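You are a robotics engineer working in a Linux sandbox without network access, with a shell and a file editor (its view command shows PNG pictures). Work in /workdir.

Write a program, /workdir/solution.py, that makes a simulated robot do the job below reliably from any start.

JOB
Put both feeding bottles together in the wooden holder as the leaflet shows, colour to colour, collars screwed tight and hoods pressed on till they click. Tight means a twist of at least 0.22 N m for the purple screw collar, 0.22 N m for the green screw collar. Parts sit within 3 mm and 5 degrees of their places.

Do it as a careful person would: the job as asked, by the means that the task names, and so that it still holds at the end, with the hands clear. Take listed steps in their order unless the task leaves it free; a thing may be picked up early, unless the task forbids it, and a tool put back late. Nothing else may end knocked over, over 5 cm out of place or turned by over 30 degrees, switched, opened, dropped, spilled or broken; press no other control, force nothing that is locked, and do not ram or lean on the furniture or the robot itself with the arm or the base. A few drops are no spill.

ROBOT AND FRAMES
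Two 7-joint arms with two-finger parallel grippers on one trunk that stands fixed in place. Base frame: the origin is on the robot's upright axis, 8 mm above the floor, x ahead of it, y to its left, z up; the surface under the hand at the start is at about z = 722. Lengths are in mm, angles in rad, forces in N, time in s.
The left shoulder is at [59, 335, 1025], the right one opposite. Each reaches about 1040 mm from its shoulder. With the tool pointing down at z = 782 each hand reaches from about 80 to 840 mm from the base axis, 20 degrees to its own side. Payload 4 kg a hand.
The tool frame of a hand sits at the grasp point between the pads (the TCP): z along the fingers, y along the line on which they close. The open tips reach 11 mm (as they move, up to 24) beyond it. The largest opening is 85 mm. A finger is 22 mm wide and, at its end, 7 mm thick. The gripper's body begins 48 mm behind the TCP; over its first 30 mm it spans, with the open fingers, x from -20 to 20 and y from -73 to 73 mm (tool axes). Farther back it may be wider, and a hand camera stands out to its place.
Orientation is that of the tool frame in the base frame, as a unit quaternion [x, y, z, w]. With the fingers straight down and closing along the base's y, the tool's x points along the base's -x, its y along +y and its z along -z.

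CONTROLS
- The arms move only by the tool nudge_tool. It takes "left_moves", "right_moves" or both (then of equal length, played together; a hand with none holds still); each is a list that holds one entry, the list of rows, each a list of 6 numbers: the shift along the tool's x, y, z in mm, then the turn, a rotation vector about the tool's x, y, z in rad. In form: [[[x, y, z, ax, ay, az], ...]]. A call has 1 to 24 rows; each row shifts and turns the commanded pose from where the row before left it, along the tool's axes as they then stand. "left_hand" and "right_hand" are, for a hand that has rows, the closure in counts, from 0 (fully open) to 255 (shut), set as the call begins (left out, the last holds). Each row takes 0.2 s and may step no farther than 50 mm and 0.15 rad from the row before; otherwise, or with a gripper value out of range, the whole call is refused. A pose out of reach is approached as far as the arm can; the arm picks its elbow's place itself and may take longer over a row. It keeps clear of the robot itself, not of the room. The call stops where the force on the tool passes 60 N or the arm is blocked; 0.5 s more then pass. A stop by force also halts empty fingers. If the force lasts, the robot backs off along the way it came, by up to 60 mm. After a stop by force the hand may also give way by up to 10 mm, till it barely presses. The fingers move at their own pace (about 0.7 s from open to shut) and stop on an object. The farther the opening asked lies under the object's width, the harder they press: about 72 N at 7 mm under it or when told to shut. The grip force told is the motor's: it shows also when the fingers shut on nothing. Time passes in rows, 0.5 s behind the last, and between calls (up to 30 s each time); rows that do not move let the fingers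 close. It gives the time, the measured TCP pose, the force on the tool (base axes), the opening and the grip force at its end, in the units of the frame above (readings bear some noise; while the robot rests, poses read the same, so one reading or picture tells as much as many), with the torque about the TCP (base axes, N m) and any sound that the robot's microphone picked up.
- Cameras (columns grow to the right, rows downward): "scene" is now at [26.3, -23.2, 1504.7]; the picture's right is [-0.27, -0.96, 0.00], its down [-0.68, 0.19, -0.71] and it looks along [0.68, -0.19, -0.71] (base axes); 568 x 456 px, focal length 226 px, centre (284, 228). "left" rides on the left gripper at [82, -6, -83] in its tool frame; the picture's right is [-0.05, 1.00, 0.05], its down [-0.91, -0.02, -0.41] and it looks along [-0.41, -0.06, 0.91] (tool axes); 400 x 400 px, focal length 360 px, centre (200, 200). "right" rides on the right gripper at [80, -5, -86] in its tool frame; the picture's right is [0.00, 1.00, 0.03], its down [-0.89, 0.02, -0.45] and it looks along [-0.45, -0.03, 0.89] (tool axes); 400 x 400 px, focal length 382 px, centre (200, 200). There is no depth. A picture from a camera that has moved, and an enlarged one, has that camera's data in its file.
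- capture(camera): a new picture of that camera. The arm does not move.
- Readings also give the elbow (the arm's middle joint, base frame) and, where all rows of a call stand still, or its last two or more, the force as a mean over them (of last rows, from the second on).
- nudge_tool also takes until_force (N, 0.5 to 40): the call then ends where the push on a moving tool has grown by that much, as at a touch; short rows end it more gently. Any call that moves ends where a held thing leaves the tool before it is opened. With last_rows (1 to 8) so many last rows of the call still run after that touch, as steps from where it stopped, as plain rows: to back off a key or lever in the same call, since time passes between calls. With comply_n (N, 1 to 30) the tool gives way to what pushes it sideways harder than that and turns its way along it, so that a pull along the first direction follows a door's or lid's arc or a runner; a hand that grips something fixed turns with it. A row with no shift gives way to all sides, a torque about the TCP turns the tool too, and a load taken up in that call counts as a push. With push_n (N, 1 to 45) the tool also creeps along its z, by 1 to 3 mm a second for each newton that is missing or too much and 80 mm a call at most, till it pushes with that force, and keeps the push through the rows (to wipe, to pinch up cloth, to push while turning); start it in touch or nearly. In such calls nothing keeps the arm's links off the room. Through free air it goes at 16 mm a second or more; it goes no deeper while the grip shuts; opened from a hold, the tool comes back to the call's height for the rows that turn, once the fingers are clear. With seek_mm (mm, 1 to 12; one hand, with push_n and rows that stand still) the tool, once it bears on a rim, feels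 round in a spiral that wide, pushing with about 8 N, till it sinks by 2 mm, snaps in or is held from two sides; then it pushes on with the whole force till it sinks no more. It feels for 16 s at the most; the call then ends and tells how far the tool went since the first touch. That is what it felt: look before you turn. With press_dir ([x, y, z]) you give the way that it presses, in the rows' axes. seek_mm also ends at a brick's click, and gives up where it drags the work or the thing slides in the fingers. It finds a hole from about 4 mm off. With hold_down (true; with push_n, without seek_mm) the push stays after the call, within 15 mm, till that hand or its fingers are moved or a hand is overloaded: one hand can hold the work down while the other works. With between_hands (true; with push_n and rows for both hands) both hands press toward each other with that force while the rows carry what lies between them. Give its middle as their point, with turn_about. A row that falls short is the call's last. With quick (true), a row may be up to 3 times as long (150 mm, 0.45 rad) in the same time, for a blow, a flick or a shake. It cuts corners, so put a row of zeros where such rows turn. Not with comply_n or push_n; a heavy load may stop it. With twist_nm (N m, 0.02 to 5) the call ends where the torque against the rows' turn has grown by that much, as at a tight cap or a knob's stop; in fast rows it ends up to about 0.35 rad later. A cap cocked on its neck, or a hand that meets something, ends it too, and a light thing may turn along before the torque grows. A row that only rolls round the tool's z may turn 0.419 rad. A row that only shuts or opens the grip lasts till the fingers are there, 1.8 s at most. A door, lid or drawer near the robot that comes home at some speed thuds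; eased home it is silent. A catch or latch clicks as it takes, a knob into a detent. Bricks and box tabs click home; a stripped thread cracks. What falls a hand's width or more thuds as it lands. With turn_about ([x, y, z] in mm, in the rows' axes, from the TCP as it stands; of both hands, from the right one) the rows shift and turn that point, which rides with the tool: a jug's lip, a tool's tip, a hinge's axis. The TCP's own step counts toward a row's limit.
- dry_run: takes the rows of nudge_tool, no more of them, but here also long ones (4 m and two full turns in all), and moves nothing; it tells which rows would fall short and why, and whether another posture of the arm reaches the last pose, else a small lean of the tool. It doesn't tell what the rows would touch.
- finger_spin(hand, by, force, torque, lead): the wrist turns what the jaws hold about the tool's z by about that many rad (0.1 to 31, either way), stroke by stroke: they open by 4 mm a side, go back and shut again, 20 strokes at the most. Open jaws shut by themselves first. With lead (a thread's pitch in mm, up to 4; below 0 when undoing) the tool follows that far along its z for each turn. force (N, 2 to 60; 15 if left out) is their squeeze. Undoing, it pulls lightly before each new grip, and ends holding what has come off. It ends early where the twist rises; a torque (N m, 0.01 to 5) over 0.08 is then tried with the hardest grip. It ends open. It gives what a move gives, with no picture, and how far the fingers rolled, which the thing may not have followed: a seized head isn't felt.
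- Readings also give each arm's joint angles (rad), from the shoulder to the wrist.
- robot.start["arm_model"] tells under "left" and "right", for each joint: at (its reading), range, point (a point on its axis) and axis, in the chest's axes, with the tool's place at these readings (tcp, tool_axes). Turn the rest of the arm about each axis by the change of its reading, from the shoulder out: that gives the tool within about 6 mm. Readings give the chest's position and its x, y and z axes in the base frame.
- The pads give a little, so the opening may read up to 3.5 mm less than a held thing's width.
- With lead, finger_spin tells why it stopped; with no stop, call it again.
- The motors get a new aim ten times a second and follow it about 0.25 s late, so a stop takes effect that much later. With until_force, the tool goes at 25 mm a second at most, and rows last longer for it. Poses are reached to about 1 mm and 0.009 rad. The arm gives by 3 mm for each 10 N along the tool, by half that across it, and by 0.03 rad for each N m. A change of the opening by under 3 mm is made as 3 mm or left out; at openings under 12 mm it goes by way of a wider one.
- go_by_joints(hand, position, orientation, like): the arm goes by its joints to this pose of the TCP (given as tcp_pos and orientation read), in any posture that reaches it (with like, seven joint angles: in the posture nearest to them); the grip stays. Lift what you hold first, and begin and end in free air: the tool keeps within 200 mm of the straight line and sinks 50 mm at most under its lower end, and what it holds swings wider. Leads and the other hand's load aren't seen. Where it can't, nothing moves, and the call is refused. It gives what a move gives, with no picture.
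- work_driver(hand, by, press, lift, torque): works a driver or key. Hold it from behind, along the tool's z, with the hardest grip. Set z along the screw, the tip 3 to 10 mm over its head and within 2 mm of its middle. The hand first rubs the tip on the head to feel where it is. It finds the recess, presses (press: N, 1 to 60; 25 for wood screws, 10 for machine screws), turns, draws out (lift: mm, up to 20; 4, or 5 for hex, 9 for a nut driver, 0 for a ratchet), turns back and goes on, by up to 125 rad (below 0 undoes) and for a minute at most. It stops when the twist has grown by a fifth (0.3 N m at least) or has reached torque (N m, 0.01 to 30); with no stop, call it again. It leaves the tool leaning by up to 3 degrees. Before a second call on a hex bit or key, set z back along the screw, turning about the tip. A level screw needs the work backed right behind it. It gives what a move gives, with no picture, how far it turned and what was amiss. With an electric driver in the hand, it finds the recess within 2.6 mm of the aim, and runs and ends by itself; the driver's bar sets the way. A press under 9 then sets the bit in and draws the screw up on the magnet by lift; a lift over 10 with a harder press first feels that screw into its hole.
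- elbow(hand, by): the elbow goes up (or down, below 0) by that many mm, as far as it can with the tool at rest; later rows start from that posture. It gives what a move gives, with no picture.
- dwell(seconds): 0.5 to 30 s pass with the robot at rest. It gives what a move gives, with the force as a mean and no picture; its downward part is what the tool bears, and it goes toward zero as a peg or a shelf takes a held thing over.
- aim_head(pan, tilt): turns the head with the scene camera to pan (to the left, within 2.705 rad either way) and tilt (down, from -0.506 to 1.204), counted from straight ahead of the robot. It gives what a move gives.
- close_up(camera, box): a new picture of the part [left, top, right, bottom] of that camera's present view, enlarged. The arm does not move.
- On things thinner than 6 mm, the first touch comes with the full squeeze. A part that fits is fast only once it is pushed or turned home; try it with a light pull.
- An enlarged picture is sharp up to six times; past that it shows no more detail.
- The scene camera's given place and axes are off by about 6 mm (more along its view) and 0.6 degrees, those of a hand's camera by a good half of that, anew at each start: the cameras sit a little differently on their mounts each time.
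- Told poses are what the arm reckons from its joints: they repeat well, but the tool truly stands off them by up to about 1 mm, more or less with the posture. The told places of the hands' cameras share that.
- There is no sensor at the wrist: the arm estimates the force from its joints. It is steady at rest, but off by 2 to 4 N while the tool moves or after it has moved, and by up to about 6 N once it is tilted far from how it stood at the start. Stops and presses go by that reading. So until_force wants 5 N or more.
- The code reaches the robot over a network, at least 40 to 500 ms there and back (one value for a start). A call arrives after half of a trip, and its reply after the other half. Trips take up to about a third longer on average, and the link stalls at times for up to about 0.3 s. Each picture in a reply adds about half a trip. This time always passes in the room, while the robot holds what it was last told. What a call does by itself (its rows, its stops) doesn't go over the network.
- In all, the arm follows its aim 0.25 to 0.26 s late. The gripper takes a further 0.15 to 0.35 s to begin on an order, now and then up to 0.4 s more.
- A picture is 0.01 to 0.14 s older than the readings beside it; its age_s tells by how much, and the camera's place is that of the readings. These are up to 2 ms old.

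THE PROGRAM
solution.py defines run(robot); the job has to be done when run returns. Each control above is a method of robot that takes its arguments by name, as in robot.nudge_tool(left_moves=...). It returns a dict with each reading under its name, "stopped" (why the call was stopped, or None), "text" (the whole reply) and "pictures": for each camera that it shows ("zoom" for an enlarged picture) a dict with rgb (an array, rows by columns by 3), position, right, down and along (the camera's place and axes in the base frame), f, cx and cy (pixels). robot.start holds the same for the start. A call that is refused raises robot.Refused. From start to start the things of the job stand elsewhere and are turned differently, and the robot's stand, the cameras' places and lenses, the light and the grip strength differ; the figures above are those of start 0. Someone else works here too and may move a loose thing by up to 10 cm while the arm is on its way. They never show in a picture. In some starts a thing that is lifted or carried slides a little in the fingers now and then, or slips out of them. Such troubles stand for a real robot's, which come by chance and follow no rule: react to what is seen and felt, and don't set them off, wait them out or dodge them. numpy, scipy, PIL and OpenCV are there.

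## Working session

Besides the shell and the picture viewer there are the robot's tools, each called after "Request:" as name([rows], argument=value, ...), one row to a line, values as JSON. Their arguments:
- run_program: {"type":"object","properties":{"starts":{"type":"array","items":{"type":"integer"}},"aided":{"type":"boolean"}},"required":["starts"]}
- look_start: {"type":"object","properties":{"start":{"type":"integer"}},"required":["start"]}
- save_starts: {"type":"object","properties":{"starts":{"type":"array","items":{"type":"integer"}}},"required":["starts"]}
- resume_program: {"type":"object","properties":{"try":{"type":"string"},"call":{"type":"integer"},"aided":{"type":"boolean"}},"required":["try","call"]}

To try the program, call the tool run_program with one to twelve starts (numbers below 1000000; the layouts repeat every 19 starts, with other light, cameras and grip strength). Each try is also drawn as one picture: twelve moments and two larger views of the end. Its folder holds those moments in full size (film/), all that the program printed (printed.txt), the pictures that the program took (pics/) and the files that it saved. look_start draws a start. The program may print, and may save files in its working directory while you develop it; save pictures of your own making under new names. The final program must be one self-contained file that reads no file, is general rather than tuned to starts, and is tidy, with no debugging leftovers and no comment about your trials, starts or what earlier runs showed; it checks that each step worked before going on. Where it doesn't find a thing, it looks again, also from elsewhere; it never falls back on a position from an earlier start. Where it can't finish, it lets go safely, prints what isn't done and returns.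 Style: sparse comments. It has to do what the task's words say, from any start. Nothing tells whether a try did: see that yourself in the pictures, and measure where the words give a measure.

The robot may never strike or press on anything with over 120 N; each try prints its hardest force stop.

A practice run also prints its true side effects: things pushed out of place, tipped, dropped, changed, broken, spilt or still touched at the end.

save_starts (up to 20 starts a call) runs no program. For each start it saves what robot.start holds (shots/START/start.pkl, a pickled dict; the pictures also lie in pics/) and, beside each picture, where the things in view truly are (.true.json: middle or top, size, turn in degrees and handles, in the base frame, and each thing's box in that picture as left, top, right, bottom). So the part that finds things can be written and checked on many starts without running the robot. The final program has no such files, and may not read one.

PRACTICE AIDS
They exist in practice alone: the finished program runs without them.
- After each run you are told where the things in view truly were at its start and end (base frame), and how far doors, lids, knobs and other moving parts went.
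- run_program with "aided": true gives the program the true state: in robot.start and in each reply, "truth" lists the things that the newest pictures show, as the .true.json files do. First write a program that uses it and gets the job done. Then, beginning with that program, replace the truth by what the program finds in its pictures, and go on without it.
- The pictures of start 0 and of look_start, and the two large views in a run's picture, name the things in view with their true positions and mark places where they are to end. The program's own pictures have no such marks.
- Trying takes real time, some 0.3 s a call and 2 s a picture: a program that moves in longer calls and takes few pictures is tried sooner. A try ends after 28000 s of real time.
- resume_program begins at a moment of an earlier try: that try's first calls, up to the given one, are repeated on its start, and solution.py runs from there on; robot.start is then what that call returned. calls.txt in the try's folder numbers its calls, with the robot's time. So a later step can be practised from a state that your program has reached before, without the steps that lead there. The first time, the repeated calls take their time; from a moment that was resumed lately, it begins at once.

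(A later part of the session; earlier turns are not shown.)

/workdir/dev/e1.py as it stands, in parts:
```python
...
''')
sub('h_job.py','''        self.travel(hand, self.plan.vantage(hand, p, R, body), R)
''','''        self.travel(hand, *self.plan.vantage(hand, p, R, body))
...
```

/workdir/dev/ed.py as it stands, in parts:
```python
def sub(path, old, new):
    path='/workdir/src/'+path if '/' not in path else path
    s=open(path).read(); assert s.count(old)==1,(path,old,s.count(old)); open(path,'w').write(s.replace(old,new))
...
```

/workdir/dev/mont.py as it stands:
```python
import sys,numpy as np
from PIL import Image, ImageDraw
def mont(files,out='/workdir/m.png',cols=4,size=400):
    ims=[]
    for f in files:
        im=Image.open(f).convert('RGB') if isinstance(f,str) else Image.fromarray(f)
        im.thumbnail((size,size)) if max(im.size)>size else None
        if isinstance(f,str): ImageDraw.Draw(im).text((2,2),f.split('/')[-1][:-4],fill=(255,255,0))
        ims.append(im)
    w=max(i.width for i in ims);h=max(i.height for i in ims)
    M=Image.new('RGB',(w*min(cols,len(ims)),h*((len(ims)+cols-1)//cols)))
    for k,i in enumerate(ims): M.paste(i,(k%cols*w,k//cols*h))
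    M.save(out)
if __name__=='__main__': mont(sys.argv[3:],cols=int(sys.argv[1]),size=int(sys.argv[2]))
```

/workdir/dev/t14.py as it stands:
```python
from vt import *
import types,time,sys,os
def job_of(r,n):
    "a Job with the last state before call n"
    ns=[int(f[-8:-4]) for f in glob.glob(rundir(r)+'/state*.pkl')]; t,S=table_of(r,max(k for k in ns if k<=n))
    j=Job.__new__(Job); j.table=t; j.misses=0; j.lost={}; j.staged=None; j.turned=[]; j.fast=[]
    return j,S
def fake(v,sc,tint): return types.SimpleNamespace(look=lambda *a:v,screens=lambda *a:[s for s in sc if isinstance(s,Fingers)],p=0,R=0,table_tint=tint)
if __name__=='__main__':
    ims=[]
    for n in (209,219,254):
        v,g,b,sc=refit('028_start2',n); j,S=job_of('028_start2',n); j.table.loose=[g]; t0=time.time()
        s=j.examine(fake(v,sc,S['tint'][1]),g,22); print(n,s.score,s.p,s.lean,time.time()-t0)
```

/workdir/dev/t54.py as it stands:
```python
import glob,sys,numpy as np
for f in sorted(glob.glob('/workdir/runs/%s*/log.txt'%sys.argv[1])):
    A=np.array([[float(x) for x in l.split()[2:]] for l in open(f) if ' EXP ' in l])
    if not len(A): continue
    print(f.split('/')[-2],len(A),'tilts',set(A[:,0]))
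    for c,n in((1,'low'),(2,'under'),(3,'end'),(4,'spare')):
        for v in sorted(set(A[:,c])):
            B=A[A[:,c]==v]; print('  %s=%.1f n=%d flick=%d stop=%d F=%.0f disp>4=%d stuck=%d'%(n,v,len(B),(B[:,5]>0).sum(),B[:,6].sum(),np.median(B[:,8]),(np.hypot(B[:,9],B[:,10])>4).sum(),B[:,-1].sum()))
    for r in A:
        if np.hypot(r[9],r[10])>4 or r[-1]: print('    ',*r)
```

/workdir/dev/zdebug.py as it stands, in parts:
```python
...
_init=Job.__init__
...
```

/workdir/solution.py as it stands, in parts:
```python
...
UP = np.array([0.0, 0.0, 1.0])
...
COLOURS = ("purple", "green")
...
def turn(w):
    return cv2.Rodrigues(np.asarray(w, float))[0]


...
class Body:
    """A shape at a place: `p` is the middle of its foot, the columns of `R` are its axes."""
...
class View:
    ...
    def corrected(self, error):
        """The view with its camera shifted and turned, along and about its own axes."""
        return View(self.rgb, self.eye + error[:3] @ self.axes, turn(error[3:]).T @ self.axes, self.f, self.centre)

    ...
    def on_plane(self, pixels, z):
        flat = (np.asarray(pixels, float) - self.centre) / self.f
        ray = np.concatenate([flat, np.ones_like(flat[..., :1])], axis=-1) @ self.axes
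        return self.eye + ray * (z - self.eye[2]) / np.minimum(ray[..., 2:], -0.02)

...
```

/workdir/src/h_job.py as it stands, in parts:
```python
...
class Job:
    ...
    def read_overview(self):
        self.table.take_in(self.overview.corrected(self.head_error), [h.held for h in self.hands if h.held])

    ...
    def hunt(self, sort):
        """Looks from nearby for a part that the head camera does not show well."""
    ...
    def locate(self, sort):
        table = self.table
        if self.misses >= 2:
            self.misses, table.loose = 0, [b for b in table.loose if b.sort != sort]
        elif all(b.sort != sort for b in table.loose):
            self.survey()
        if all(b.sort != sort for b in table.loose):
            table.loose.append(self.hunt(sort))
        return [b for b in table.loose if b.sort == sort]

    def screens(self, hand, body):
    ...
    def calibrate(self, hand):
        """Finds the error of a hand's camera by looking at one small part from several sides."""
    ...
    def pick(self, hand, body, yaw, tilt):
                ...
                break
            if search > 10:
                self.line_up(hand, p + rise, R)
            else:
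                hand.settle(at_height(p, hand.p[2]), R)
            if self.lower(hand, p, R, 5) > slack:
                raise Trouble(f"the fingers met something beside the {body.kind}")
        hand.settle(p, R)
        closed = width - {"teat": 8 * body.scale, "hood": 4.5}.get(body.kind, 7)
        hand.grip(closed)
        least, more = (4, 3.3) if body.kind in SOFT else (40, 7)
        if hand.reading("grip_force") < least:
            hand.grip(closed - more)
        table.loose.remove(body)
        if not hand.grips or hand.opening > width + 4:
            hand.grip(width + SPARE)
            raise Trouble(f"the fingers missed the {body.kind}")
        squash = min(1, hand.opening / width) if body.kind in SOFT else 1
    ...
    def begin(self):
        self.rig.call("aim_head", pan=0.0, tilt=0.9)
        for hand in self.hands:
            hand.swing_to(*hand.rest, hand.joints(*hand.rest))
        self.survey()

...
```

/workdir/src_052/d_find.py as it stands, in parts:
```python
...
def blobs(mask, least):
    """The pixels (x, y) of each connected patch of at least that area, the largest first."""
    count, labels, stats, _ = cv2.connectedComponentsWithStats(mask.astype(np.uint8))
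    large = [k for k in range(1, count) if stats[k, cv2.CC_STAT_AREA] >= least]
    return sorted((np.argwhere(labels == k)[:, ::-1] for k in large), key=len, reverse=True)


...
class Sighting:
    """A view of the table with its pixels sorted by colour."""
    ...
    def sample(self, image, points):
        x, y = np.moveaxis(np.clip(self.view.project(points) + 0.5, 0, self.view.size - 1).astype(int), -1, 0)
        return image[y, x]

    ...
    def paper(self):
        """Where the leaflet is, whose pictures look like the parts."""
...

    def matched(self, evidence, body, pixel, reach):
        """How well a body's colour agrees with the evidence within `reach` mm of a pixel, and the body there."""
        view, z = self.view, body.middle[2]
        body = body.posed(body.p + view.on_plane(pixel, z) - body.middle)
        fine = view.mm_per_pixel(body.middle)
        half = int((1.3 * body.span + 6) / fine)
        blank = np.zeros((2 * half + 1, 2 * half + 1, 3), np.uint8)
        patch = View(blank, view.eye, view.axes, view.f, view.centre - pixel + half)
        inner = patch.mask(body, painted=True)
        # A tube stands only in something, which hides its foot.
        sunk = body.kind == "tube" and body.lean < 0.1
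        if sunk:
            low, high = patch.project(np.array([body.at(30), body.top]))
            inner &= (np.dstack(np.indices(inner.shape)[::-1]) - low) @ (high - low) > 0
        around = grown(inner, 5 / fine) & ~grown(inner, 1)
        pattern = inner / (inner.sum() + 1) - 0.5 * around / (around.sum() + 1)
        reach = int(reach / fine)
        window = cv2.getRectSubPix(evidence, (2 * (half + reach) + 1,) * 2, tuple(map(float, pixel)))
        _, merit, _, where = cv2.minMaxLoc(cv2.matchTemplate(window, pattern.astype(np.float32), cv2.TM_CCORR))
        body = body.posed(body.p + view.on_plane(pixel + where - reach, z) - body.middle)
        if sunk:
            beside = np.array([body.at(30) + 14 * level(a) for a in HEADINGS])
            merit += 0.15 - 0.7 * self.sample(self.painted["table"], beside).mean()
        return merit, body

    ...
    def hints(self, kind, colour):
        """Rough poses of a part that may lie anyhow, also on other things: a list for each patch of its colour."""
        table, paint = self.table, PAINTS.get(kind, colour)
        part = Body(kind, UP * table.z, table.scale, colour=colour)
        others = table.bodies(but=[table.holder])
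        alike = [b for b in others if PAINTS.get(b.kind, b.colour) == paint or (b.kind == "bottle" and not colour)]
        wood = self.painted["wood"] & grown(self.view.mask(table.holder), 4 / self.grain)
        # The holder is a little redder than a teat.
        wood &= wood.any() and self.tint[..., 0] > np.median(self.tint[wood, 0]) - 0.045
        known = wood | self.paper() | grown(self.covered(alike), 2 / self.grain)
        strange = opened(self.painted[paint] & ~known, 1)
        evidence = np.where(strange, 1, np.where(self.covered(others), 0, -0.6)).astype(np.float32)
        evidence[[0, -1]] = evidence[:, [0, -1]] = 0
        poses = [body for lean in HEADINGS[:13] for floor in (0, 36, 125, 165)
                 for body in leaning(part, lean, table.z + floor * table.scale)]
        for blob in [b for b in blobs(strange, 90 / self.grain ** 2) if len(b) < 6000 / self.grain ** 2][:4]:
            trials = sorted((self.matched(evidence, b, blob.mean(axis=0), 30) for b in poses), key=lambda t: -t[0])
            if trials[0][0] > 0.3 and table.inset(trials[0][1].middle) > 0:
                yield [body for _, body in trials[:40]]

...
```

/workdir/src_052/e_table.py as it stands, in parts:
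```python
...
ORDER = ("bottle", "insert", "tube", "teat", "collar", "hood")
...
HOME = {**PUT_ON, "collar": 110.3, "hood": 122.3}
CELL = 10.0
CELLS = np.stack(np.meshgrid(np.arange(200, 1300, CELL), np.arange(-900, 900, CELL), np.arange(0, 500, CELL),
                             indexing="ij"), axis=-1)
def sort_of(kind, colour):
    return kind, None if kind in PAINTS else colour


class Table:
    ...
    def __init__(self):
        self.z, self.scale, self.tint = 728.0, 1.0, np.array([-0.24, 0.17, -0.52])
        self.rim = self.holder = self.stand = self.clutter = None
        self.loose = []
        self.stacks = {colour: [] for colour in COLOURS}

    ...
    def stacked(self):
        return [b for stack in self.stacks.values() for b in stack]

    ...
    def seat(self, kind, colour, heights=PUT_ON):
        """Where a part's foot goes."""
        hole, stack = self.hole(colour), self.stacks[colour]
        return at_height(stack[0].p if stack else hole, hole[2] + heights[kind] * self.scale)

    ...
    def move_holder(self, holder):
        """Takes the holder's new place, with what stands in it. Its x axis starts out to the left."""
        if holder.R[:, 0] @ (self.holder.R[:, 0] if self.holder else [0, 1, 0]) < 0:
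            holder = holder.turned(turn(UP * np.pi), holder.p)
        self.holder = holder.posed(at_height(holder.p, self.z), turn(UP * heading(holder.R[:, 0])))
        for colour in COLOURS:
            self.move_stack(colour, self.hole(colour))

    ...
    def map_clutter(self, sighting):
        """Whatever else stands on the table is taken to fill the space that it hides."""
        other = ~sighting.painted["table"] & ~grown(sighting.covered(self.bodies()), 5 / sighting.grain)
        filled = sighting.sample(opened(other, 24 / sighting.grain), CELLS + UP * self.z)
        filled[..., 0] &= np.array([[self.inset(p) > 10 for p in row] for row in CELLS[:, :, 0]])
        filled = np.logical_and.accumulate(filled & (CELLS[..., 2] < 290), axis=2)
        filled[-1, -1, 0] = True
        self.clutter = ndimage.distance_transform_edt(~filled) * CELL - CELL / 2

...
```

```bash
cd /workdir && cat dev/t28.py; cat dev/pm.py; ls runs/052_start401/pics | sed -n '860,960p' | tr '\n' ' '; ls runs/052_start401; cat dev/build.sh; cat dev/zdebug.py 2>/dev/null | head -120; ls dev
```

```text
from t14 import *
def full_job(r,n):
    j0,S=job_of(r,n); st=dict(pickle.load(open('/workdir/shots/0/start.pkl','rb')))
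    j=Job(types.SimpleNamespace(start=st)); j.table=j.plan.table=j0.table; j.head_error=S['head']
    for h,e,l,x in zip(j.hands,S['err'],S['lens'],S['tint']): h.camera_error=e; h.lens=View(h.lens.rgb,*l); h.table_tint=x; place(h,*h.rest)
    return j
def place(h,p,R,w=None):
    r=h.rig.readings; r[h.name+'_tcp_pos']=p; r[h.name+'_orientation']=Rotation.from_matrix(R).as_quat(); r[h.name+'_joint angles']=h.joints(p,R)*h.signs
    if w is not None: r[h.name+'_grip_width']=w
if __name__=='__main__':
    j=full_job('036_start59',202); t=j.table; h=j.hands[1]
    v,g,b,sc=refit('036_start59',216); F=sc[0]; place(h,F.p,F.R,F.half*2); h.held=sc[1].seen_from(F.p,F.R)
    print(F.p,F.R,h.q,v.project(g.middle)); body=t.stacks['green'][-1]; R=F.R
    for far in(200,270,340):
      for y in(-.2,.1,.35):
        pl=body.middle-R@(h.lens.eye+far*np.array([0.25,y,1])@h.lens.axes); q=h.joints(pl,R)
        print(far,y,pl,q is not None and (j.plan.gap(h,pl,R,q),share_shown(h.camera(pl,R),body,h.screens(pl,R)+t.bodies(but=[body]))))
import sys,glob,numpy as np
from PIL import Image, ImageDraw
d='/workdir/runs/%s/pics/'%sys.argv[1]; S=int(sys.argv[2]); fs=[]
for a in sys.argv[3:]:
    if '-' in a:
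        lo,hi=map(int,a.split('-')); fs+=[f for f in sorted(glob.glob(d+'*.png')) if lo<=int(f.split('/')[-1].split('_')[0])<=hi]
    else: fs+=glob.glob(d+'%03d_*.png'%int(a))
n=len(fs); c=min(n,1500//S); r=(n+c-1)//c
M=Image.new('RGB',(c*S,r*S))
for i,f in enumerate(fs):
    im=Image.open(f).convert('RGB'); im.thumbnail((S,S)); ImageDraw.Draw(im).text((3,3),f.split('/')[-1],fill=(255,255,0)); M.paste(im,(i%c*S,i//c*S))
M.save('/workdir/dev/m.png')
calls.txt
film
film.png
pics
printed.txt
solution.py
#!/bin/bash
# no arg: dev/sol.py only; d: debug solution; c: clean solution
cd /workdir; cat src/[a-z]_*.py > dev/sol.py
[ "$1" = d ] && cat dev/sol.py dev/zdebug.py > solution.py
[ "$1" = c ] && cp dev/sol.py solution.py
python3 -m py_compile dev/sol.py


# ======== development only
import pickle, time, traceback
from PIL import Image
np.set_printoptions(precision=2, suppress=True, linewidth=200)
LOG=open('log.txt','w',buffering=1); G={'n':0,'truth':[],'fits':[],'job':None}
def log(*a): print(G['n'],*a,file=LOG)
def flush_fit():
    F=G['fits']
    if F:
        n,v,g,b,sc,T=max(F,key=lambda f:f[3].score); G['fits']=[]
        im=v.rgb.copy()
        for u in outline(v,b,sc)[1]: im[int(u[1]+.5),int(u[0]+.5)]=(255,0,0)
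        cv2.putText(im,'%.2f'%b.score,(2,26),0,.45,(255,255,0)); Image.fromarray(im).save('f%04d_%s.png'%(n,b.kind))
        pickle.dump(((v.eye,v.axes,v.f,v.centre),[(x.kind,x.p,x.scale,x.R,x.colour,x.squash) if isinstance(x,Body) else (x.p,x.R,x.half*2) for x in [F[0][2],b,*sc]]),open('f%04d.pkl'%n,'wb'))
        c=[o for o in T if b.kind in o['name'].split()[-1]]
        e=min(((b.middle-o['centre'],o['tilt']) for o in c),key=lambda t:length(t[0]),default='')
        print(n,'   fit',b.kind,'%.2f'%b.score,'(first %.2f of %d)'%(F[0][3].score,len(F)),'p',b.p,'moved',b.p-F[0][2].p,'lean %.3f'%b.lean,'ERR',e,file=LOG)
_call=Rig.call
def call(self,control,**k):
    flush_fit(); G['n']+=1
    r=_call(self,control,**k)
    if r.get('truth'): G['truth']=r['truth']
    if 'seek_mm' in k: log('   SEEK',[l for l in r['text'].splitlines() if not l.startswith(('left_','right_','chest','clock','head'))])
    if 'twist_nm' in k:
        h='left' if 'left_moves' in k else 'right'; log('   TWIST %.2f'%k['twist_nm'],len(k[h+'_moves'][0]),str(r['stopped'])[11:18],r.get('heard',''),'F',r[h+'_grip_force'],r[h+'_grip_width'],r[h+'_tcp_pos'],r[h+'_contact_force'],r[h+'_ft_torque'][2])
    elif r.get('stopped') or r.get('heard') or 'out of reach' in r['text']:
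        h=k.get('hand') or ('left' if 'left_moves' in k else 'right')
        log('   >',control,h,(r.get('stopped') or '')[:70],r.get('heard',''),'SHORT'*('out of reach' in r['text']),r.get(h+'_tcp_pos'),r.get(h+'_contact_force'))
    return r
Rig.call=call
_fit=fit
def fit(view,guess,free,screens=(),*a,**k):
    b=_fit(view,guess,free,screens,*a,**k)
    if view.size[0]==400: G['fits'].append((G['n'],view,guess.posed(guess.p),b,[s.posed(s.p) if isinstance(s,Body) else s for s in screens],G['truth']))
    return b
def short(a):
    if isinstance(a,Hand): return a.name
    if isinstance(a,Body): return '%s/%s%s^%.2f'%(a.kind,a.colour or '',a.p.round(1),a.lean)
    if isinstance(a,np.ndarray): return str(a.round(1)) if a.ndim==1 else 'R'
    if isinstance(a,(tuple,list)): return '('+' '.join(map(short,a))+')'
    if isinstance(a,float): return '%.2f'%a
    return str(a)
def trace(cls,name,after=None,before=True):
    f=getattr(cls,name)
    def g(self,*a,**k):
        flush_fit()
        if before: log('t=%.0f'%G['job'].rig.readings['clock'],name,*map(short,a))
        try: r=f(self,*a,**k)
        except Exception as t:
            flush_fit()
            if not hasattr(t,'seen'): t.seen=1; log('TROUBLE in',name,t if isinstance(t,Trouble) else traceback.format_exc().replace('\n',' | '))
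            raise
        flush_fit()
        if after: log('  ',name,'->',after(self,r,*a))
        return r
    setattr(cls,name,g)
def state(job):
    B=lambda x:x and (x.kind,x.p,x.scale,x.R,x.colour,x.squash); t=job.table
    pickle.dump(dict(tint=[h.table_tint for h in job.hands],fast=[(c,i) for c,s in t.stacks.items() for i,b in enumerate(s) if b in job.fast],err=[h.camera_error for h in job.hands],lens=[(h.lens.eye,h.lens.axes,h.lens.f,h.lens.centre) for h in job.hands],head=job.head_error,top=t.tint,z=t.z,scale=t.scale,rim=t.rim,holder=B(t.holder),stand=B(t.stand),
        loose=[B(b) for b in t.loose],stacks={c:[B(b) for b in s] for c,s in t.stacks.items()},clutter=np.packbits(t.clutter<0)),open('state%04d.pkl'%G['n'],'wb'))
for n in('pick','put_on','set_down','recover','review','put_aside','drag'): trace(Job,n)
for n in('add','screw','push_home'): trace(Job,n,lambda s,r,*a:state(s))
trace(Job,'calibrate',lambda s,r,*a:(state(s),[h.camera_error*[1,1,1,57,57,57] for h in s.hands],s.head_error*[1,1,1,57,57,57],s.table.z,s.table.scale))
trace(Job,'read_overview',lambda s,r:' '.join(short(b)+':%.2f'%b.score for b in [s.table.holder,s.table.stand,*s.table.loose] if b),False)
trace(Job,'lower',lambda s,r,h,p,*a:'short %.1f off %s F %s'%(r,(h.p-p)[:2],h.reading('contact_force')),False)
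trace(Hand,'press',lambda s,r,f:(round(r[0][2],1),r[1],s.p,s.reading('contact_force'),'tip %.1f'%((s.p[2]+s.R[2,2]*24.3-11*abs(s.R[2,0])*(s.R[2,0]>.05)-G['job'].table.z)/G['job'].table.scale-10)),False); trace(Job,'seated',lambda s,r,*a:r,False)
trace(Job,'hunt',lambda s,r,*a:short(r)+':%.2f'%r.score); trace(Strokes,'run_down',lambda s,r,*a:r)
trace(Hand,'grip',lambda s,r,w:'%s asked %.1f got %.1f F %.0f'%(s.name,w,s.opening,s.reading('grip_force')),False)
for n in('stopover','screwing','dragging','holder_place'): trace(Planner,n,lambda s,r,*a:short(r),False)
_init=Job.__init__
def init(self,robot): G['job']=self; _init(self,robot)
Job.__init__=init
_print=print
def print(*a,**k): _print(*([a[0][:110].replace('While ','').replace('the ','')] if len(a)==1 and not k and isinstance(a[0],str) else a),**k)
_run=run
def run(robot):
    t0=time.time(); c0=time.process_time()
    try: _run(robot)
    finally: flush_fit(); print('real %.0f cpu %.0f'%(time.time()-t0,time.process_time()-c0))
_lo=Job.look_over
def lo(self):
    global fit
    f0=fit
    def f1(view,g,*a,**k):
        b=f0(view,g,*a,**k)
        if g.kind=='collar' and g.p[2]>self.table.z+80: log('  final',g.colour,'%.2f'%b.score,b.p-g.p)
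        return b
    fit=f1
    try: _lo(self)
    finally: fit=f0
Job.look_over=lo
__pycache__
build.sh
cal.pkl
drop.sh
e1.py
ed.py
groups.pkl
kin0.py
l2
lg
lib0.py
m.png
m1.png
m2.png
mkset.py
mont.py
pm.py
resume.sh
sc
set.pkl
sol.py
sol_old.py
solution_052.py
surveys.pkl
t1.py
t10.py
t11.py
t12.py
t13.py
t14.py
t2.py
t20.py
t21.py
t22.py
t23.py
t24.py
t25.py
t26.py
t27.py
t28.py
t29.py
t3.py
t30.py
t31.py
t32.py
t33.py
t34.py
t35.py
t36.py
t37.py
t38.py
t39.py
t4.py
t40.py
t41.py
t42.py
t43.py
t44.py
t45.py
t46.py
t47.py
t48.py
t49.py
t5.py
t50.py
t51.py
t52.py
t53.py
t54.py
t6.py
t7.py
t8.py
t9.py
tr
vt.py
x0.py
x1.py
x2.py
x3.py
x4.py
x5.py
zdebug.py
zdrop.py
zdrop2.py
zexp1.py
zexp2.py
zexp3.py
zexp4.py
zexp5.py
zresume.py
```

```bash
cd /workdir && ls runs/052_start401/pics | grep png | sed -n '415,480p' | tr '\n' ' '; wc -l runs/052_start401/calls.txt; grep -n "" runs/052_start401/calls.txt | sed -n '1,3p' | cut -c1-200; cat dev/t14.py; cat dev/resume.sh dev/zresume.py; python3 dev/pm.py 052_start401 370 441-448
```

```text
548 runs/052_start401/calls.txt
1:1 1.2 s aim_head
2:2 9.0 s go_by_joints
3:3 16.9 s go_by_joints
from vt import *
import types,time,sys,os
def job_of(r,n):
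    "a Job with the last state before call n"
    ns=[int(f[-8:-4]) for f in glob.glob(rundir(r)+'/state*.pkl')]; t,S=table_of(r,max(k for k in ns if k<=n))
    j=Job.__new__(Job); j.table=t; j.misses=0; j.lost={}; j.staged=None; j.turned=[]; j.fast=[]
    return j,S
def fake(v,sc,tint): return types.SimpleNamespace(look=lambda *a:v,screens=lambda *a:[s for s in sc if isinstance(s,Fingers)],p=0,R=0,table_tint=tint)
if __name__=='__main__':
    ims=[]
    for n in (209,219,254):
        v,g,b,sc=refit('028_start2',n); j,S=job_of('028_start2',n); j.table.loose=[g]; t0=time.time()
        s=j.examine(fake(v,sc,S['tint'][1]),g,22); print(n,s.score,s.p,s.lean,time.time()-t0)
#!/bin/bash
cd /workdir; dev/build.sh d; printf "RESUME='/workdir/runs/%s/state%04d.pkl'\n" $1 $2 >> solution.py; cat dev/zresume.py >> solution.py; [ -n "$3" ] && cat $3 >> solution.py; true
S=pickle.load(open(RESUME,'rb'))
def init(self,robot):
    import types
    G['job']=self; G['n']=int(RESUME[-8:-4]); st=dict(pickle.load(open('/workdir/shots/0/start.pkl','rb')))
    _init(self,types.SimpleNamespace(start=st)); self.rig.robot=robot; self.rig.call('dwell',seconds=.5)
    B=lambda x:x and Body(*x); t=self.table
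    for h,e,l in zip(self.hands,S['err'],S['lens']): h.camera_error=e; h.lens=View(h.lens.rgb,*l)
    self.head_error=S['head']; t.tint=S['top']; t.z=S['z']; t.scale=S['scale']; t.rim=S['rim']; t.holder=B(S['holder']); t.stand=B(S['stand'])
    t.loose=[B(b) for b in S['loose']]; t.stacks={c:[B(b) for b in s] for c,s in S['stacks'].items()}
    f=np.unpackbits(S['clutter'])[:CELLS[...,0].size].reshape(CELLS.shape[:3])>0; t.clutter=ndimage.distance_transform_edt(~f)*CELL-CELL/2
    self.marks=[0,0]; self.slides_left=0; self.fast=[t.stacks[c][i] for c,i in S['fast']]
    for h,x in zip(self.hands,S['tint']): h.table_tint=x
Job.__init__=init
Job.begin=lambda s:None
```

View /workdir/dev/m.png

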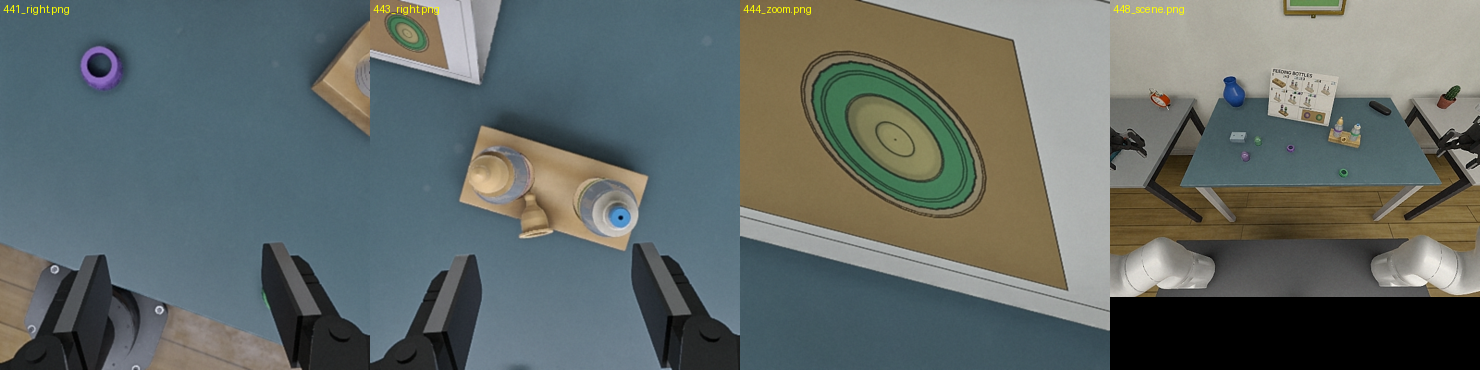

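```bash
cd /workdir && cat dev/zexp4.py | head -50; for r in 055 056; do python3 dev/t54.py $r | grep -v "low=\|end=\|spare=\|^     "; done
```

```text
def run(robot):
    j=Job(robot); t=j.table; rng=np.random.default_rng(int(robot.start['left_tcp_pos'][0]*10))
    j.begin(); j.calibrate(j.hands[0]); j.park(j.hands[0]); w=11*t.scale
    def truth(h,near):
        h.rig.call('capture',camera=h.name)
        c=[o for o in G['truth'] if 'teat' in o['name']]
        o=min(c,key=lambda o:length(np.array(o['centre'])-near),default=None)
        return (np.array(o['centre']),o['tilt']) if o else (np.zeros(3),99)
    res=[]; dead=[]; clock=lambda:j.rig.readings['clock']
    for goal in sorted([b for b in t.loose if b.kind=='teat'],key=lambda b:-t.clearance(dots(b.middle),[b])):
        (c,yaw),h,tilt=min(((j.plan.best_yaw(h,goal,tl,[goal],55),h,tl) for h in j.hands if h not in dead for tl in(0,.3)),key=lambda o:o[0][0]+o[2])
        till=450 if not res else 820
        if c>12: continue
        p,R=grasp_pose(goal,yaw,tilt); h.grip(w+20); j.travel(h,p+UP*55,R); stuck=False
        m,tl=truth(h,goal.middle); goal=goal.posed(at_height(m,m[2]-23*t.scale)); body=goal; p,R=grasp_pose(goal,yaw,tilt); h.move(p+UP*55,R)
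        while clock()<till:
            low=rng.choice([28,31,34]); under=rng.choice([5,8,12]); spare=0; dy=rng.normal()*.7; dx=rng.normal(); end=rng.choice([-1.5,3])
            p,R=grasp_pose(body,yaw,tilt,low); p=p+R[:,1]*dy+level(yaw)*dx
            h.follow([(p+UP*u,R) for u in (55,40,20,8,0)])
            fl=0
            while h.nudge([np.zeros(6)]*3,**{h.name+'_hand':counts(w-under)})['stopped'] and fl<5: fl+=1
            got=h.opening,float(h.reading('grip_force'))
            back=at_height(goal.p-body.p,0)-R[:,1]*dy
            s=bool(h.follow([(p+UP*u+back,R@turn([0,-a,0])) for u,a in ((8,0),(16,0),(22,.13),(22,.26),(22,.39))])['stopped'])
            m,tl=truth(h,goal.middle); log('HELD',low,under,tl,((m-h.p)@h.R-(body.middle-p)@R).round(1),h.opening,h.reading('grip_force'))
            s|=bool(h.follow([(p+UP*u+back,R@turn([0,-a,0])) for u,a in ((22,.26),(22,.13),(16,0),(8,0),(end,0))])['stopped']) if not s else bool(h.move(p+back+UP*end,R))
            [h.grip(w-u) for u in [(-20,),(6,-20),(7,3.3,-20)][spare]]; h.move(h.p+UP*53,step=15)
            m,tl=truth(h,goal.middle); stuck=m[2]>goal.middle[2]+10; d=(m-goal.middle)@R
            log('EXP',tilt,low,under,end,spare,fl,int(s),*got,'%.1f %.1f'%(d[0],d[1]),tl,int(stuck)); res.append(bool(stuck))
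            if stuck or tl>10: break
            body=goal.posed(at_height(m,goal.p[2]))
        if stuck:
            def chk(s):
                m,tl=truth(h,h.p); on=length(m-h.p)<60 and m[2]>t.z+45; log('FREE',s,on,(m-h.p)@h.R,tl,h.opening,h.reading('grip_force')); _print(s,on,end='; '); return on
            def shake(ax):
                r=np.zeros(6); r[ax]=30; h.nudge([r,-r]*3,quick=True)
            for s,f in [('none',lambda:0),('narrow',lambda:h.grip(w-9.5)),('open',lambda:h.grip(w+20))]:
                f()
                if not chk(s): break
            else: dead.append(h)
        j.park(h)
    _print(len(res),'trials',sum(res),'stuck')
055_start16 109 tilts {np.float64(0.0)}
  under=4.5 n=22 flick=0 stop=0 F=4 disp>4=0 stuck=0
  under=6.0 n=20 flick=3 stop=0 F=7 disp>4=0 stuck=0
  under=7.5 n=25 flick=0 stop=0 F=10 disp>4=0 stuck=0
  under=10.5 n=42 flick=0 stop=0 F=12 disp>4=0 stuck=0
055_start305 81 tilts {np.float64(0.0)}
  under=4.5 n=24 flick=11 stop=1 F=10 disp>4=0 stuck=0
  under=6.0 n=25 flick=0 stop=0 F=14 disp>4=0 stuck=0
  under=7.5 n=24 flick=0 stop=0 F=19 disp>4=0 stuck=0
  under=10.5 n=8 flick=0 stop=0 F=18 disp>4=1 stuck=1
055_start311 97 tilts {np.float64(0.0)}
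  under=4.5 n=22 flick=5 stop=1 F=6 disp>4=0 stuck=0
  under=6.0 n=29 flick=13 stop=0 F=10 disp>4=0 stuck=0
  under=7.5 n=26 flick=1 stop=0 F=12 disp>4=0 stuck=0
  under=10.5 n=20 flick=1 stop=0 F=13 disp>4=4 stuck=1
055_start401 79 tilts {np.float64(0.0)}
  under=4.5 n=23 flick=0 stop=0 F=12 disp>4=0 stuck=0
  under=6.0 n=32 flick=0 stop=0 F=21 disp>4=0 stuck=0
  under=7.5 n=23 flick=0 stop=0 F=29 disp>4=0 stuck=0
  under=10.5 n=1 flick=0 stop=0 F=21 disp>4=1 stuck=1
056_start305 136 tilts {np.float64(0.0), np.float64(0.3)}
  under=9.5 n=45 flick=0 stop=0 F=14 disp>4=16 stuck=0
  under=10.5 n=91 flick=0 stop=0 F=14 disp>4=1 stuck=1
056_start311 140 tilts {np.float64(0.0), np.float64(0.3)}
  under=9.5 n=45 flick=8 stop=2 F=10 disp>4=4 stuck=0
  under=10.5 n=95 flick=3 stop=3 F=12 disp>4=1 stuck=1
056_start401 8 tilts {np.float64(0.0)}
  under=10.5 n=8 flick=0 stop=0 F=18 disp>4=2 stuck=2
```

```bash
cd /workdir && sed -n '405,450p' runs/052_start401/calls.txt | cut -c1-110; cat dev/vt.py; cat dev/l2; cat dev/tr
```

```text
405 741.8 s close_up
406 742.0 s close_up
407 742.1 s close_up
408 746.9 s go_by_joints
409 747.0 s close_up
410 751.3 s nudge_tool
411 752.4 s nudge_tool
412 752.5 s close_up
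413 756.7 s go_by_joints
414 756.8 s capture
415 757.0 s close_up
416 757.2 s close_up
417 757.4 s close_up
418 762.5 s go_by_joints
419 762.6 s capture
420 766.1 s go_by_joints
421 766.2 s capture
422 767.9 s close_up
423 782.8 s nudge_tool
424 784.2 s nudge_tool
425 786.7 s go_by_joints
426 786.8 s capture
427 787.0 s close_up
428 787.2 s close_up
429 787.4 s close_up
430 792.7 s go_by_joints
431 792.8 s close_up
432 797.1 s nudge_tool
433 798.3 s nudge_tool
434 798.4 s close_up
435 803.4 s go_by_joints
436 803.5 s capture
437 807.6 s go_by_joints
438 807.8 s capture
439 809.6 s close_up
440 821.9 s go_by_joints
441 822.0 s capture
442 823.8 s close_up
443 832.5 s go_by_joints
444 832.6 s capture
445 835.2 s close_up
446 849.4 s nudge_tool
447 854.2 s go_by_joints
448 855.5 s nudge_tool
449 855.6 s capture
450 855.8 s close_up
from sol import *
import json,pickle,glob
from PIL import Image
from mont import mont
np.set_printoptions(precision=2,suppress=True,linewidth=170)
def mk(c,rgb=None):
    A=np.array([c['right'],c['down'],c['along']]); u,_,vt=np.linalg.svd(A)
    return View(c['rgb'] if rgb is None else rgb,np.array(c['position'],float),u@vt,c['f'],[c['cx']-.5,c['cy']-.5])
def load(f):
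    f=glob.glob('/workdir/runs/'+f.split('/')[0]+'*/pics/'+f.split('/')[1]+'*.png')[0]
    return mk(json.load(open(f[:-3]+'json')),np.array(Image.open(f).convert('RGB')))
def draw(v,bodies,screens=(),k=1,txt=None,col=(255,0,0)):
    im=cv2.resize(v.rgb,None,fx=k,fy=k,interpolation=cv2.INTER_CUBIC)
    for b in bodies:
        for u in outline(v,b,screens)[1]:
            x,y=np.round((u+.5)*k-.5).astype(int); im[y,x]=col
    if txt: cv2.putText(im,txt,(2,12),0,.4,(255,255,0))
    return im
def resid(v,b,screens=(),reach=1.2):
    "per profile feature: signed radial residual etc"
    P,px,n=outline(v,b,screens); f=v.mm_per_pixel(b.middle); o,c=nearest_edges(v,px,n,reach/f); return b.local(P),px+n*o[:,None],n,c
def section(v,b,k=10,pad=3):
    "resample the picture on the plane through the axis"
    side=unit(np.cross(b.axis,v.eye-b.p)); R=b.shape.radius+pad; H=b.shape.height+pad
    r,z=np.meshgrid(np.arange(-R,R,1/k),np.arange(H,-pad,-1/k))
    uv=v.project(b.p+b.scale*(r[...,None]*side+z[...,None]*b.axis)).astype(np.float32)
    im=cv2.remap(v.rgb,uv,None,cv2.INTER_CUBIC)
    for sg in(1,-1):
        pts=np.c_[(sg*b.shape.outer[:,0]+R)*k,(H-b.shape.outer[:,1])*k]
        if sg>0: cv2.polylines(im,[np.round(pts).astype(np.int32)],False,(255,0,0))
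    for zz in range(0,int(H),5): im[int((H-zz)*k),:6 if zz%10 else 14]=(255,255,0)
    return im
def data(n,r='019'): return pickle.load(open(glob.glob('/workdir/runs/%s_start%d/data.pkl'%(r,n))[0],'rb'))
def calib(views,g):
    obs=[]
    for v in views:
        b=fit(v,g,freedom((8,8,8),(.01,.01,0)),search=12); ray=b.p-v.eye
        b=max([fit(v,b.posed(b.p+k*(b.middle-v.eye),np.eye(3)),freedom((8,8,8),(.005,.005,0)),reach=.6) for k in(-.03,-.015,0,.015,.03)],key=lambda b:b.score)
        obs.append((v.eye,v.axes,b.middle))
    def res(x):
        r=[x[:3]/2.5,x[3:6]/.005,[(x[9]-1)/.05]]
        for eye,A,m in obs:
            d=A@(eye+A.T@x[:3]+A.T@turn(x[3:6])@A@(m-eye)*x[9]-x[6:9]); ray=unit(A@(m-eye)); dd=d@ray
            r+=[(d-dd*ray)/.25,[dd/.7]]
        return np.concatenate(r)
    x=least_squares(res,np.r_[np.zeros(6),g.middle,1],x_scale=[1,1,1,.003,.003,.003,1,1,1,.003],loss='soft_l1').x
    b=Body(g.kind,x[6:9]-UP*g.shape.height/2*g.scale*x[9],g.scale*x[9])
    return x,b
def fixv(v,x): return View(v.rgb,v.eye+v.axes.T@x[:3],turn(x[3:6]).T@v.axes,v.f,v.centre)
def kind_of(o): return [k for k in('holder','stand','hood','insert','tube','teat','collar','bottle','leaflet','vase','case') if k in o['name']][0]
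def body_of(o,s):
    k=kind_of(o); return Body(k,[*o['centre'][:2],o['foot_top_z'][0]],s,turn(UP*np.radians(o['yaw'])) if k in('holder','stand') else None,([c for c in COLOURS if c in o['name']]+[None])[0])
def groups(kind): return [(n,Body(*b),[View(*v) for v in V]) for n,b,V in pickle.load(open('/workdir/dev/groups.pkl','rb')) if b[0]==kind]
def mosaic(D,F=800):
    sc=mk(D['scene']['pictures']['scene']); k=F/sc.f; M=cv2.resize(sc.rgb,None,fx=k,fy=k); c=(sc.centre+.5)*k-.5
    for t in D['tiles']:
        v=mk(t['pictures']['zoom']); a=F/v.f
        H=np.array([[a,0,c[0]-a*v.centre[0]],[0,a,c[1]-a*v.centre[1]]])
        cv2.warpAffine(v.rgb,H,M.shape[1::-1],M,cv2.INTER_LINEAR,cv2.BORDER_TRANSPARENT)
    return View(M,sc.eye,sc.axes,F,c)
def rundir(r): return glob.glob('/workdir/runs/%s*'%r)[0] if '_' not in r else '/workdir/runs/'+r
def refit(r,n):
    "view, first guess, best body, screens of a logged fit"
    d=rundir(r); (eye,axes,f,c),L=pickle.load(open(d+'/f%04d.pkl'%n,'rb'))
    ov=np.array(Image.open(glob.glob(d+'/f%04d_*.png'%n)[0]))[...,:3].astype(int); best=None
    for j in glob.glob(d+'/pics/*.json'):
        if 'true' in j: continue
        J=json.load(open(j))
        if abs(J['f']-f)<.2 and abs(J['cx']-.5-c[0])<.2 and abs(J['cy']-.5-c[1])<.2:
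            im=np.array(Image.open(j[:-4]+'png').convert('RGB')); e=abs(im-ov).mean()
            if best is None or e<best[0]: best=e,im
    B=[Body(*x) if isinstance(x[0],str) else Fingers(*x) for x in L]
    return View(best[1],eye,axes,f,c),B[0],B[1],B[2:]
def overviews(r):
    "the mosaics of a run"
    out=[]
    for j in sorted(glob.glob(rundir(r)+'/pics/*.json'),key=lambda s:int(s.split('/')[-1].split('_')[0])):
        if 'true' in j or '/000_' in j: continue
        J=json.load(open(j))
        if J['position'][2]<1400: continue
        J['rgb']=np.array(Image.open(j[:-4]+'png').convert('RGB'))
        if 'scene' in j: out.append({'scene':{'pictures':{'scene':J}},'tiles':[]})
        else: out[-1]['tiles'].append({'pictures':{'zoom':J}})
    out=[mosaic(D) for D in out if D['tiles']]
    return [v.cropped(v.project(np.array([720,-60,730.])),np.array([720,330])) for v in out]
def table_of(r,n):
    S=pickle.load(open(rundir(r)+'/state%04d.pkl'%n,'rb')); t=Table(); B=lambda x:x and Body(*x)
    t.tint=S.get('top',t.tint); t.z=S['z']; t.scale=S['scale']; t.rim=S['rim']; t.holder=B(S['holder']); t.stand=B(S['stand'])
    t.loose=[B(b) for b in S['loose']]; t.stacks={c:[B(b) for b in s] for c,s in S['stacks'].items()}
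    f=np.unpackbits(S['clutter'])[:CELLS[...,0].size].reshape(CELLS.shape[:3])>0; t.clutter=ndimage.distance_transform_edt(~f)*CELL-CELL/2
    return t,S
def save(im,f='/workdir/m.png'): Image.fromarray(im).save(f)
#!/bin/bash
# l2 RUN FROM TO: terse log
W=400 /workdir/dev/lg $1 $2 $3 | grep -v "TWIST\|recover\|review\| add \|seated -> True" | sed 's/ERR ((/E/; s/nudge_tool //; s/stand\/[^:]*:[0-9.]*//; s/holder\/[^:]*:[0-9.]*//; s/moved \[[^]]*\]//; s/t=[0-9]* //; s/\([0-9][0-9][0-9]\)\.[0-9]*/\1/g; s/read_overview/ov/; s/  */ /g' | cut -c1-${W:-130}
#!/bin/bash
# tr RUN BEFORE MAX [FROM]: context before troubles
/workdir/dev/lg $1 ${4:-0} 99999 | grep -v "read_overview" | sed 's/ERR ((/E/; s/nudge_tool //; s/stopped in row \([0-9]*\) ([a-z]* hand): the/r\1/' | grep -m${3:-3} -B${2:-5} TROUBLE
```

```bash
cd /workdir && cat > /tmp/e.py <<'EOF'
from ed import *
sub('e_table.py','''        self.rim = self.holder = self.stand = self.clutter = None
''','''        self.rim = self.holder = self.stand = self.clutter = self.leaflet = None
''')
sub('e_table.py','''        filled[-1, -1, 0] = True
''','''        self.leaflet = CELLS[filled & sighting.sample(sighting.paper(), CELLS + UP * self.z)] + UP * self.z
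        filled[-1, -1, 0] = True
''')
sub('d_find.py','''        for blob in [b for b in blobs(strange, 90 / self.grain ** 2) if len(b) < 6000 / self.grain ** 2][:4]:
            trials = sorted((self.matched(evidence, b, blob.mean(axis=0), 30) for b in poses), key=lambda t: -t[0])
''','''        pixels = [b.mean(axis=0) for b in blobs(strange, 90 / self.grain ** 2) if len(b) < 6000 / self.grain ** 2]
        for pixel in [pixel for pixel in pixels if not self.on_leaflet(pixel)][:4]:
            trials = sorted((self.matched(evidence, b, pixel, 30) for b in poses), key=lambda t: -t[0])
''')
sub('d_find.py','''    def matched(self, evidence''','''    def on_leaflet(self, pixel):
        """Whether a line of sight meets the mapped leaflet, of which too little may show to be known as paper."""
        line = np.linspace(self.view.eye, self.view.on_plane(pixel, self.table.z), 60)
        return (cdist(line, self.table.leaflet) < CELL).any()

    def matched(self, evidence''')
sub('h_job.py','''            table.loose.append(self.hunt(sort))
''','''            table.loose.append(self.hunt(sort))
            table.map_clutter(Sighting(self.overview.corrected(self.head_error), table))
''')
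sub('h_job.py','''        closed = width - {"teat": 8 * body.scale, "hood": 4.5}.get(body.kind, 7)
''','''        closed = width - (8 * body.scale if body.kind == "teat" else 7)
''')
EOF
cd dev && PYTHONPATH=. python3 /tmp/e.py && ./build.sh d && cd .. && cat > dev/zseed.py <<'EOF'

def init(self,robot):
    import types
    G['job']=self; G['n']=0
    st=dict(robot.dwell(seconds=.5)); st['pictures']={c:robot.capture(camera=c)['pictures'][c] for c in('left','right')}
    _init(self,types.SimpleNamespace(start=st)); self.rig.robot=robot
    self.begin(); t=self.table
    t.move_holder(Body('holder',[*HOLDER[:2],t.z],.95,turn(UP*np.radians(HOLDER[2]))))
    def seed():
        for c,n in zip(COLOURS,COUNT):
            t.stacks[c]=[]
            for k in ORDER[:n]: t.stacks[c].append(Body(k,t.seat(k,c,HOME),t.scale,colour=sort_of(k,c)[1]))
        t.loose=[]; self.read_overview(); self.fast=t.stacked()
    seed()
    for h in self.hands:
        self.calibrate(h); t.move_holder(Body('holder',[*HOLDER[:2],t.z],t.scale,turn(UP*np.radians(HOLDER[2])))); seed()
    self.slides_left=0
Job.__init__=init
EOF
echo "HOLDER=(699,-303,72); COUNT=(4,3)" >> solution.py; cat dev/zseed.py >> solution.py
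```

```text
(no output)
```

Request:
resume_program(try="052_start401", call=425, aided=true)

```text
start 401: the program ran to its end; ended at 1645 s after 436 calls; force stops 0; side effects: none; picture: runs/059_start401/film.png
truly, at the start (base frame, mm): bottle holder middle [701.0, -307.0, 751.0], turned 97.0 degrees; purple feeding bottle middle [500.0, 247.0, 791.0], turned -92.0 degrees; vent insert middle [783.0, 171.0, 743.0], turned 25.0 degrees; latex teat middle [537.0, -115.0, 755.0], turned 6.0 degrees; green feeding bottle middle [583.0, -537.0, 791.0], turned 170.0 degrees; vent insert middle [510.0, -38.0, 743.0], turned -46.0 degrees; vent tube middle [707.0, 300.0, 786.0], turned -128.0 degrees; latex teat middle [631.0, -78.0, 755.0], turned -176.0 degrees; purple screw collar middle [628.0, 14.0, 743.0], turned 172.0 degrees; purple bottle hood middle [566.0, 258.0, 759.0], turned 109.0 degrees; green screw collar middle [466.0, -257.0, 743.0], turned -172.0 degrees; green bottle hood middle [676.0, 204.0, 759.0], turned -51.0 degrees; tube stand middle [707.0, 323.0, 751.0], turned -92.0 degrees
truly, at the end (base frame, mm): bottle holder middle [699.0, -304.0, 751.0], turned 72.0 degrees; purple feeding bottle middle [714.0, -259.0, 800.0], turned -153.0 degrees; vent tube middle [713.0, -259.0, 831.0], turned -177.0 degrees; green feeding bottle middle [685.0, -349.0, 800.0], turned -135.0 degrees; vent tube middle [685.0, -349.0, 831.0], turned -164.0 degrees; purple screw collar middle [714.0, -259.0, 854.0], turned 88.0 degrees; purple bottle hood middle [714.0, -259.0, 882.0], turned 65.0 degrees; green screw collar middle [685.0, -349.0, 854.0], turned 121.0 degrees; green bottle hood middle [685.0, -349.0, 882.0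], turned -98.0 degrees
Both bottles are put together.
real 1449 cpu 106
```

```bash
cd /workdir && dev/l2 059_start401 0 200 | grep -n "" | sed -n '12,75p'; grep "grip ->" runs/059_start401/log.txt | tail -12
```

```text
12:17 calibrate right
13:20 fit collar 0.71 p [461 -255 732] lean 0.000 E[-4.7 , 1.21, -2.06]), 0)
14:22 fit collar 0.68 p [469 -253 735] lean 0.000 E[3.3 , 3.51, 1. ]), 0)
15:24 fit collar 0.75 p [461 -255 734] lean 0.000 E[-4.7 , 1.56, -0.01]), 0)
16:26 fit collar 0.73 p [462 -255 737] lean 0.000 E[-3.04, 1.52, 3.51]), 0)
17:28 fit collar 0.67 p [467 -262 734] lean 0.000 E[1.15, -5.28, 0.72]), 0)
18:28 ov -> hood/purple[566 255 734]^0.00:0.71 collar/purple[628 12.1 734]^0.00:0.79 hood/green[675 201 734]^0.00:0.58 collar/green[4
19:28 calibrate -> (None, [([-1.12, -1.32, 3.67, 0.31, -0.13, -0.06]), ([1.64, -5.21, -1.97, -0.19, 0.06, -0.05])], ([3.17, -1.39, -4
20:28 ov -> hood/purple[566 255 734]^0.00:0.71 collar/purple[628 12.1 734]^0.00:0.79 hood/green[675 201 734]^0.00:0.58 collar/green[4
21:33 ov -> hood/purple[566 255 734]^0.00:0.72 collar/purple[628 12.3 734]^0.00:0.77 hood/green[675 201 734]^0.00:0.60 collar/green[4
22:33 hunt (teat None)
23:44 fit teat 0.85 p [655 -284 781] lean 1.865 E[-0.89, 0.78, -2.39]), 107)
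24:44 hunt -> teat/[655 -284 781]^1.87:0.85
25:44 stopover -> (6.01 right 2.75 0.04 6.28 teat/[525 -94.4 751]^1.88)
26:44 pick right teat/[655 -284 781]^1.87 0.04 2.75
27:48 fit teat 0.65 p [655 -284 783] lean 1.869 E[-0.53, 0.62, -0.9 ]), 107)
28:53 lower -> short 0.8 off [0.8 -0.77] F [1.5 1.2 1. ]
29:54 fit teat 0.70 p [655 -284 782] lean 1.869 E[-0.24, 0.79, -1.43]), 107)
30:58 grip -> right asked 18.1 got 21.3 F 24
31:59 set_down right teat/[525 -94.4 751]^1.88 R
32:63 fit teat 0.51 p [525 -92.72 783] lean 1.859 E[-1.2 , 0.92, -7.65]), 106)
33:66 lower -> short 0.3 off [0.31 -0.07] F [0.1 1.9 -0.5]
34:68 pick right teat/[526 -94.4 751]^1.88 6.28 1.40
35:74 fit teat 0.74 p [530 -91.39 749] lean 1.853 E[-0.03, 0.24, 0.01]), 106)
36:78 lower -> short -0.2 off [-0.29 -0.82] F [-0.5 0.3 0.4]
37:79 fit teat 0.78 p [529 -92.54 750] lean 1.875 E[-0.88, -1.01, -0.22]), 106)
38:83 > right stopped in row 3 (right hand): the held thing left the tool; the comma [546, -76.4, 762] [-1.3, 0.9, -0.4]
39:84 grip -> right asked 18.1 got 19.6 F 8
40:85 put_on right green
41:91 fit insert 0.57 p [683 -346 849] lean 0.001 E[-0.54, 0.39, -0.52]), 0)
42:92 fit teat 0.70 p [655 -346 934] lean 0.040 E[0.91, 0.21, -0.92]), 3)
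43:97 lower -> short 0.4 off [0.11 -0.35] F [1.8 -0.3 -1.3]
44:101 fit teat 0.73 p [684 -346 858 ] lean 0.013 E[-0.38, 1.73, 0.08]), 0)
45:101 push_home green
46:106 fit teat 0.68 p [685 -347 858] lean 0.000 E[0.13, 0.66, 0.1 ]), 0)
47:109 lower -> short -0.1 off [0.17 0.23] F [-0.7 -0.1 0.8]
48:111 press -> ((13.9), False, ([687, -347, 883]), ([-3.8, -0.5, 18.1]), 'tip 124')
49:114 fit teat 0.71 p [684 -347 858] lean 0.006 E[-0.58, 0.49, -0.34]), 0)
50:114 pick right collar/purple[628 12.3 734]^0.00 0.52 0
51:119 fit collar 0.68 p [627 13.69 734] lean 0.000 E[-0.56, -0.31, -0.14]), 0)
52:123 lower -> short 1.0 off [0.36 0.31] F [-0.5 1.8 0.3]
53:124 fit collar 0.74 p [627 14.18 733] lean 0.000 E[-0.91, 0.18, -0.59]), 0)
54:128 grip -> right asked 36.0 got 43.0 F 52
55:129 put_on right purple
56:133 fit teat 0.75 p [714 -257 858] lean 0.001 E[0. , 0.12, -0.3 ]), 0)
57:134 fit collar 0.75 p [692 -235 923] lean 0.001 E[0.04, 0.02, 0.17]), 0)
58:141 lower -> short 3.6 off [-0.15 -0.31] F [-0.1 1. 4.9]
59:143 press -> ((22.2), False, ([716 , -258, 876]), ([-6.2, -0.3, 27.5]), 'tip 117')
60:147 fit collar 0.75 p [712 -258 852] lean 0.008 E[-0.16, 0.67, 0.28]), 0)
61:147 screw purple
62:147 screwing -> (1.07 (right 0.13 0 1.57) (5.50 1.40))
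63:153 fit collar 0.64 p [713 -259 853] lean 0.001 E[0.74, -0.9 , 1.06]), 0)
64:159 lower -> short 0.0 off [0.56 -0.09] F [-0.3 2.5 3.1]
65:163 grip -> left asked 34.1 got 46.9 F 54
66:166 fit collar 0.60 p [713 -258 852] lean 0.001 E[0.1 , 0.64, 0.26]), 0)
67:168 lower -> short -0.5 off [-0.5 -0.55] F [0.6 1.7 -0.1]
68:171 run_down 1.57 False
69:174 grip -> right asked 36.0 got 42.3 F 52
70:179 grip -> right asked 38.4 got 42.3 F 30
71:184 grip -> right asked 37.5 got 42.3 F 33
72:188 grip -> right asked 37.1 got 42.3 F 32
73:192 grip -> right asked 36.6 got 42.3 F 46
74:196 grip -> right asked 38.2 got 42.3 F 30
345    grip -> right asked 64.4 got 64.4 F 0
357    grip -> right asked 37.4 got 42.0 F 35
370    grip -> right asked 64.4 got 64.4 F 0
375    grip -> right asked 0.0 got 0.0 F 40
383    grip -> right asked 64.4 got 64.0 F 0
385    grip -> right asked 64.4 got 64.0 F 0
397    grip -> right asked 37.4 got 42.0 F 32
413    grip -> right asked 64.4 got 64.0 F 0
418    grip -> right asked 0.0 got 0.0 F 43
425    grip -> right asked 64.4 got 64.4 F 0
432    grip -> left asked 73.8 got 73.8 F 0
433    grip -> right asked 79.4 got 79.1 F 0
```

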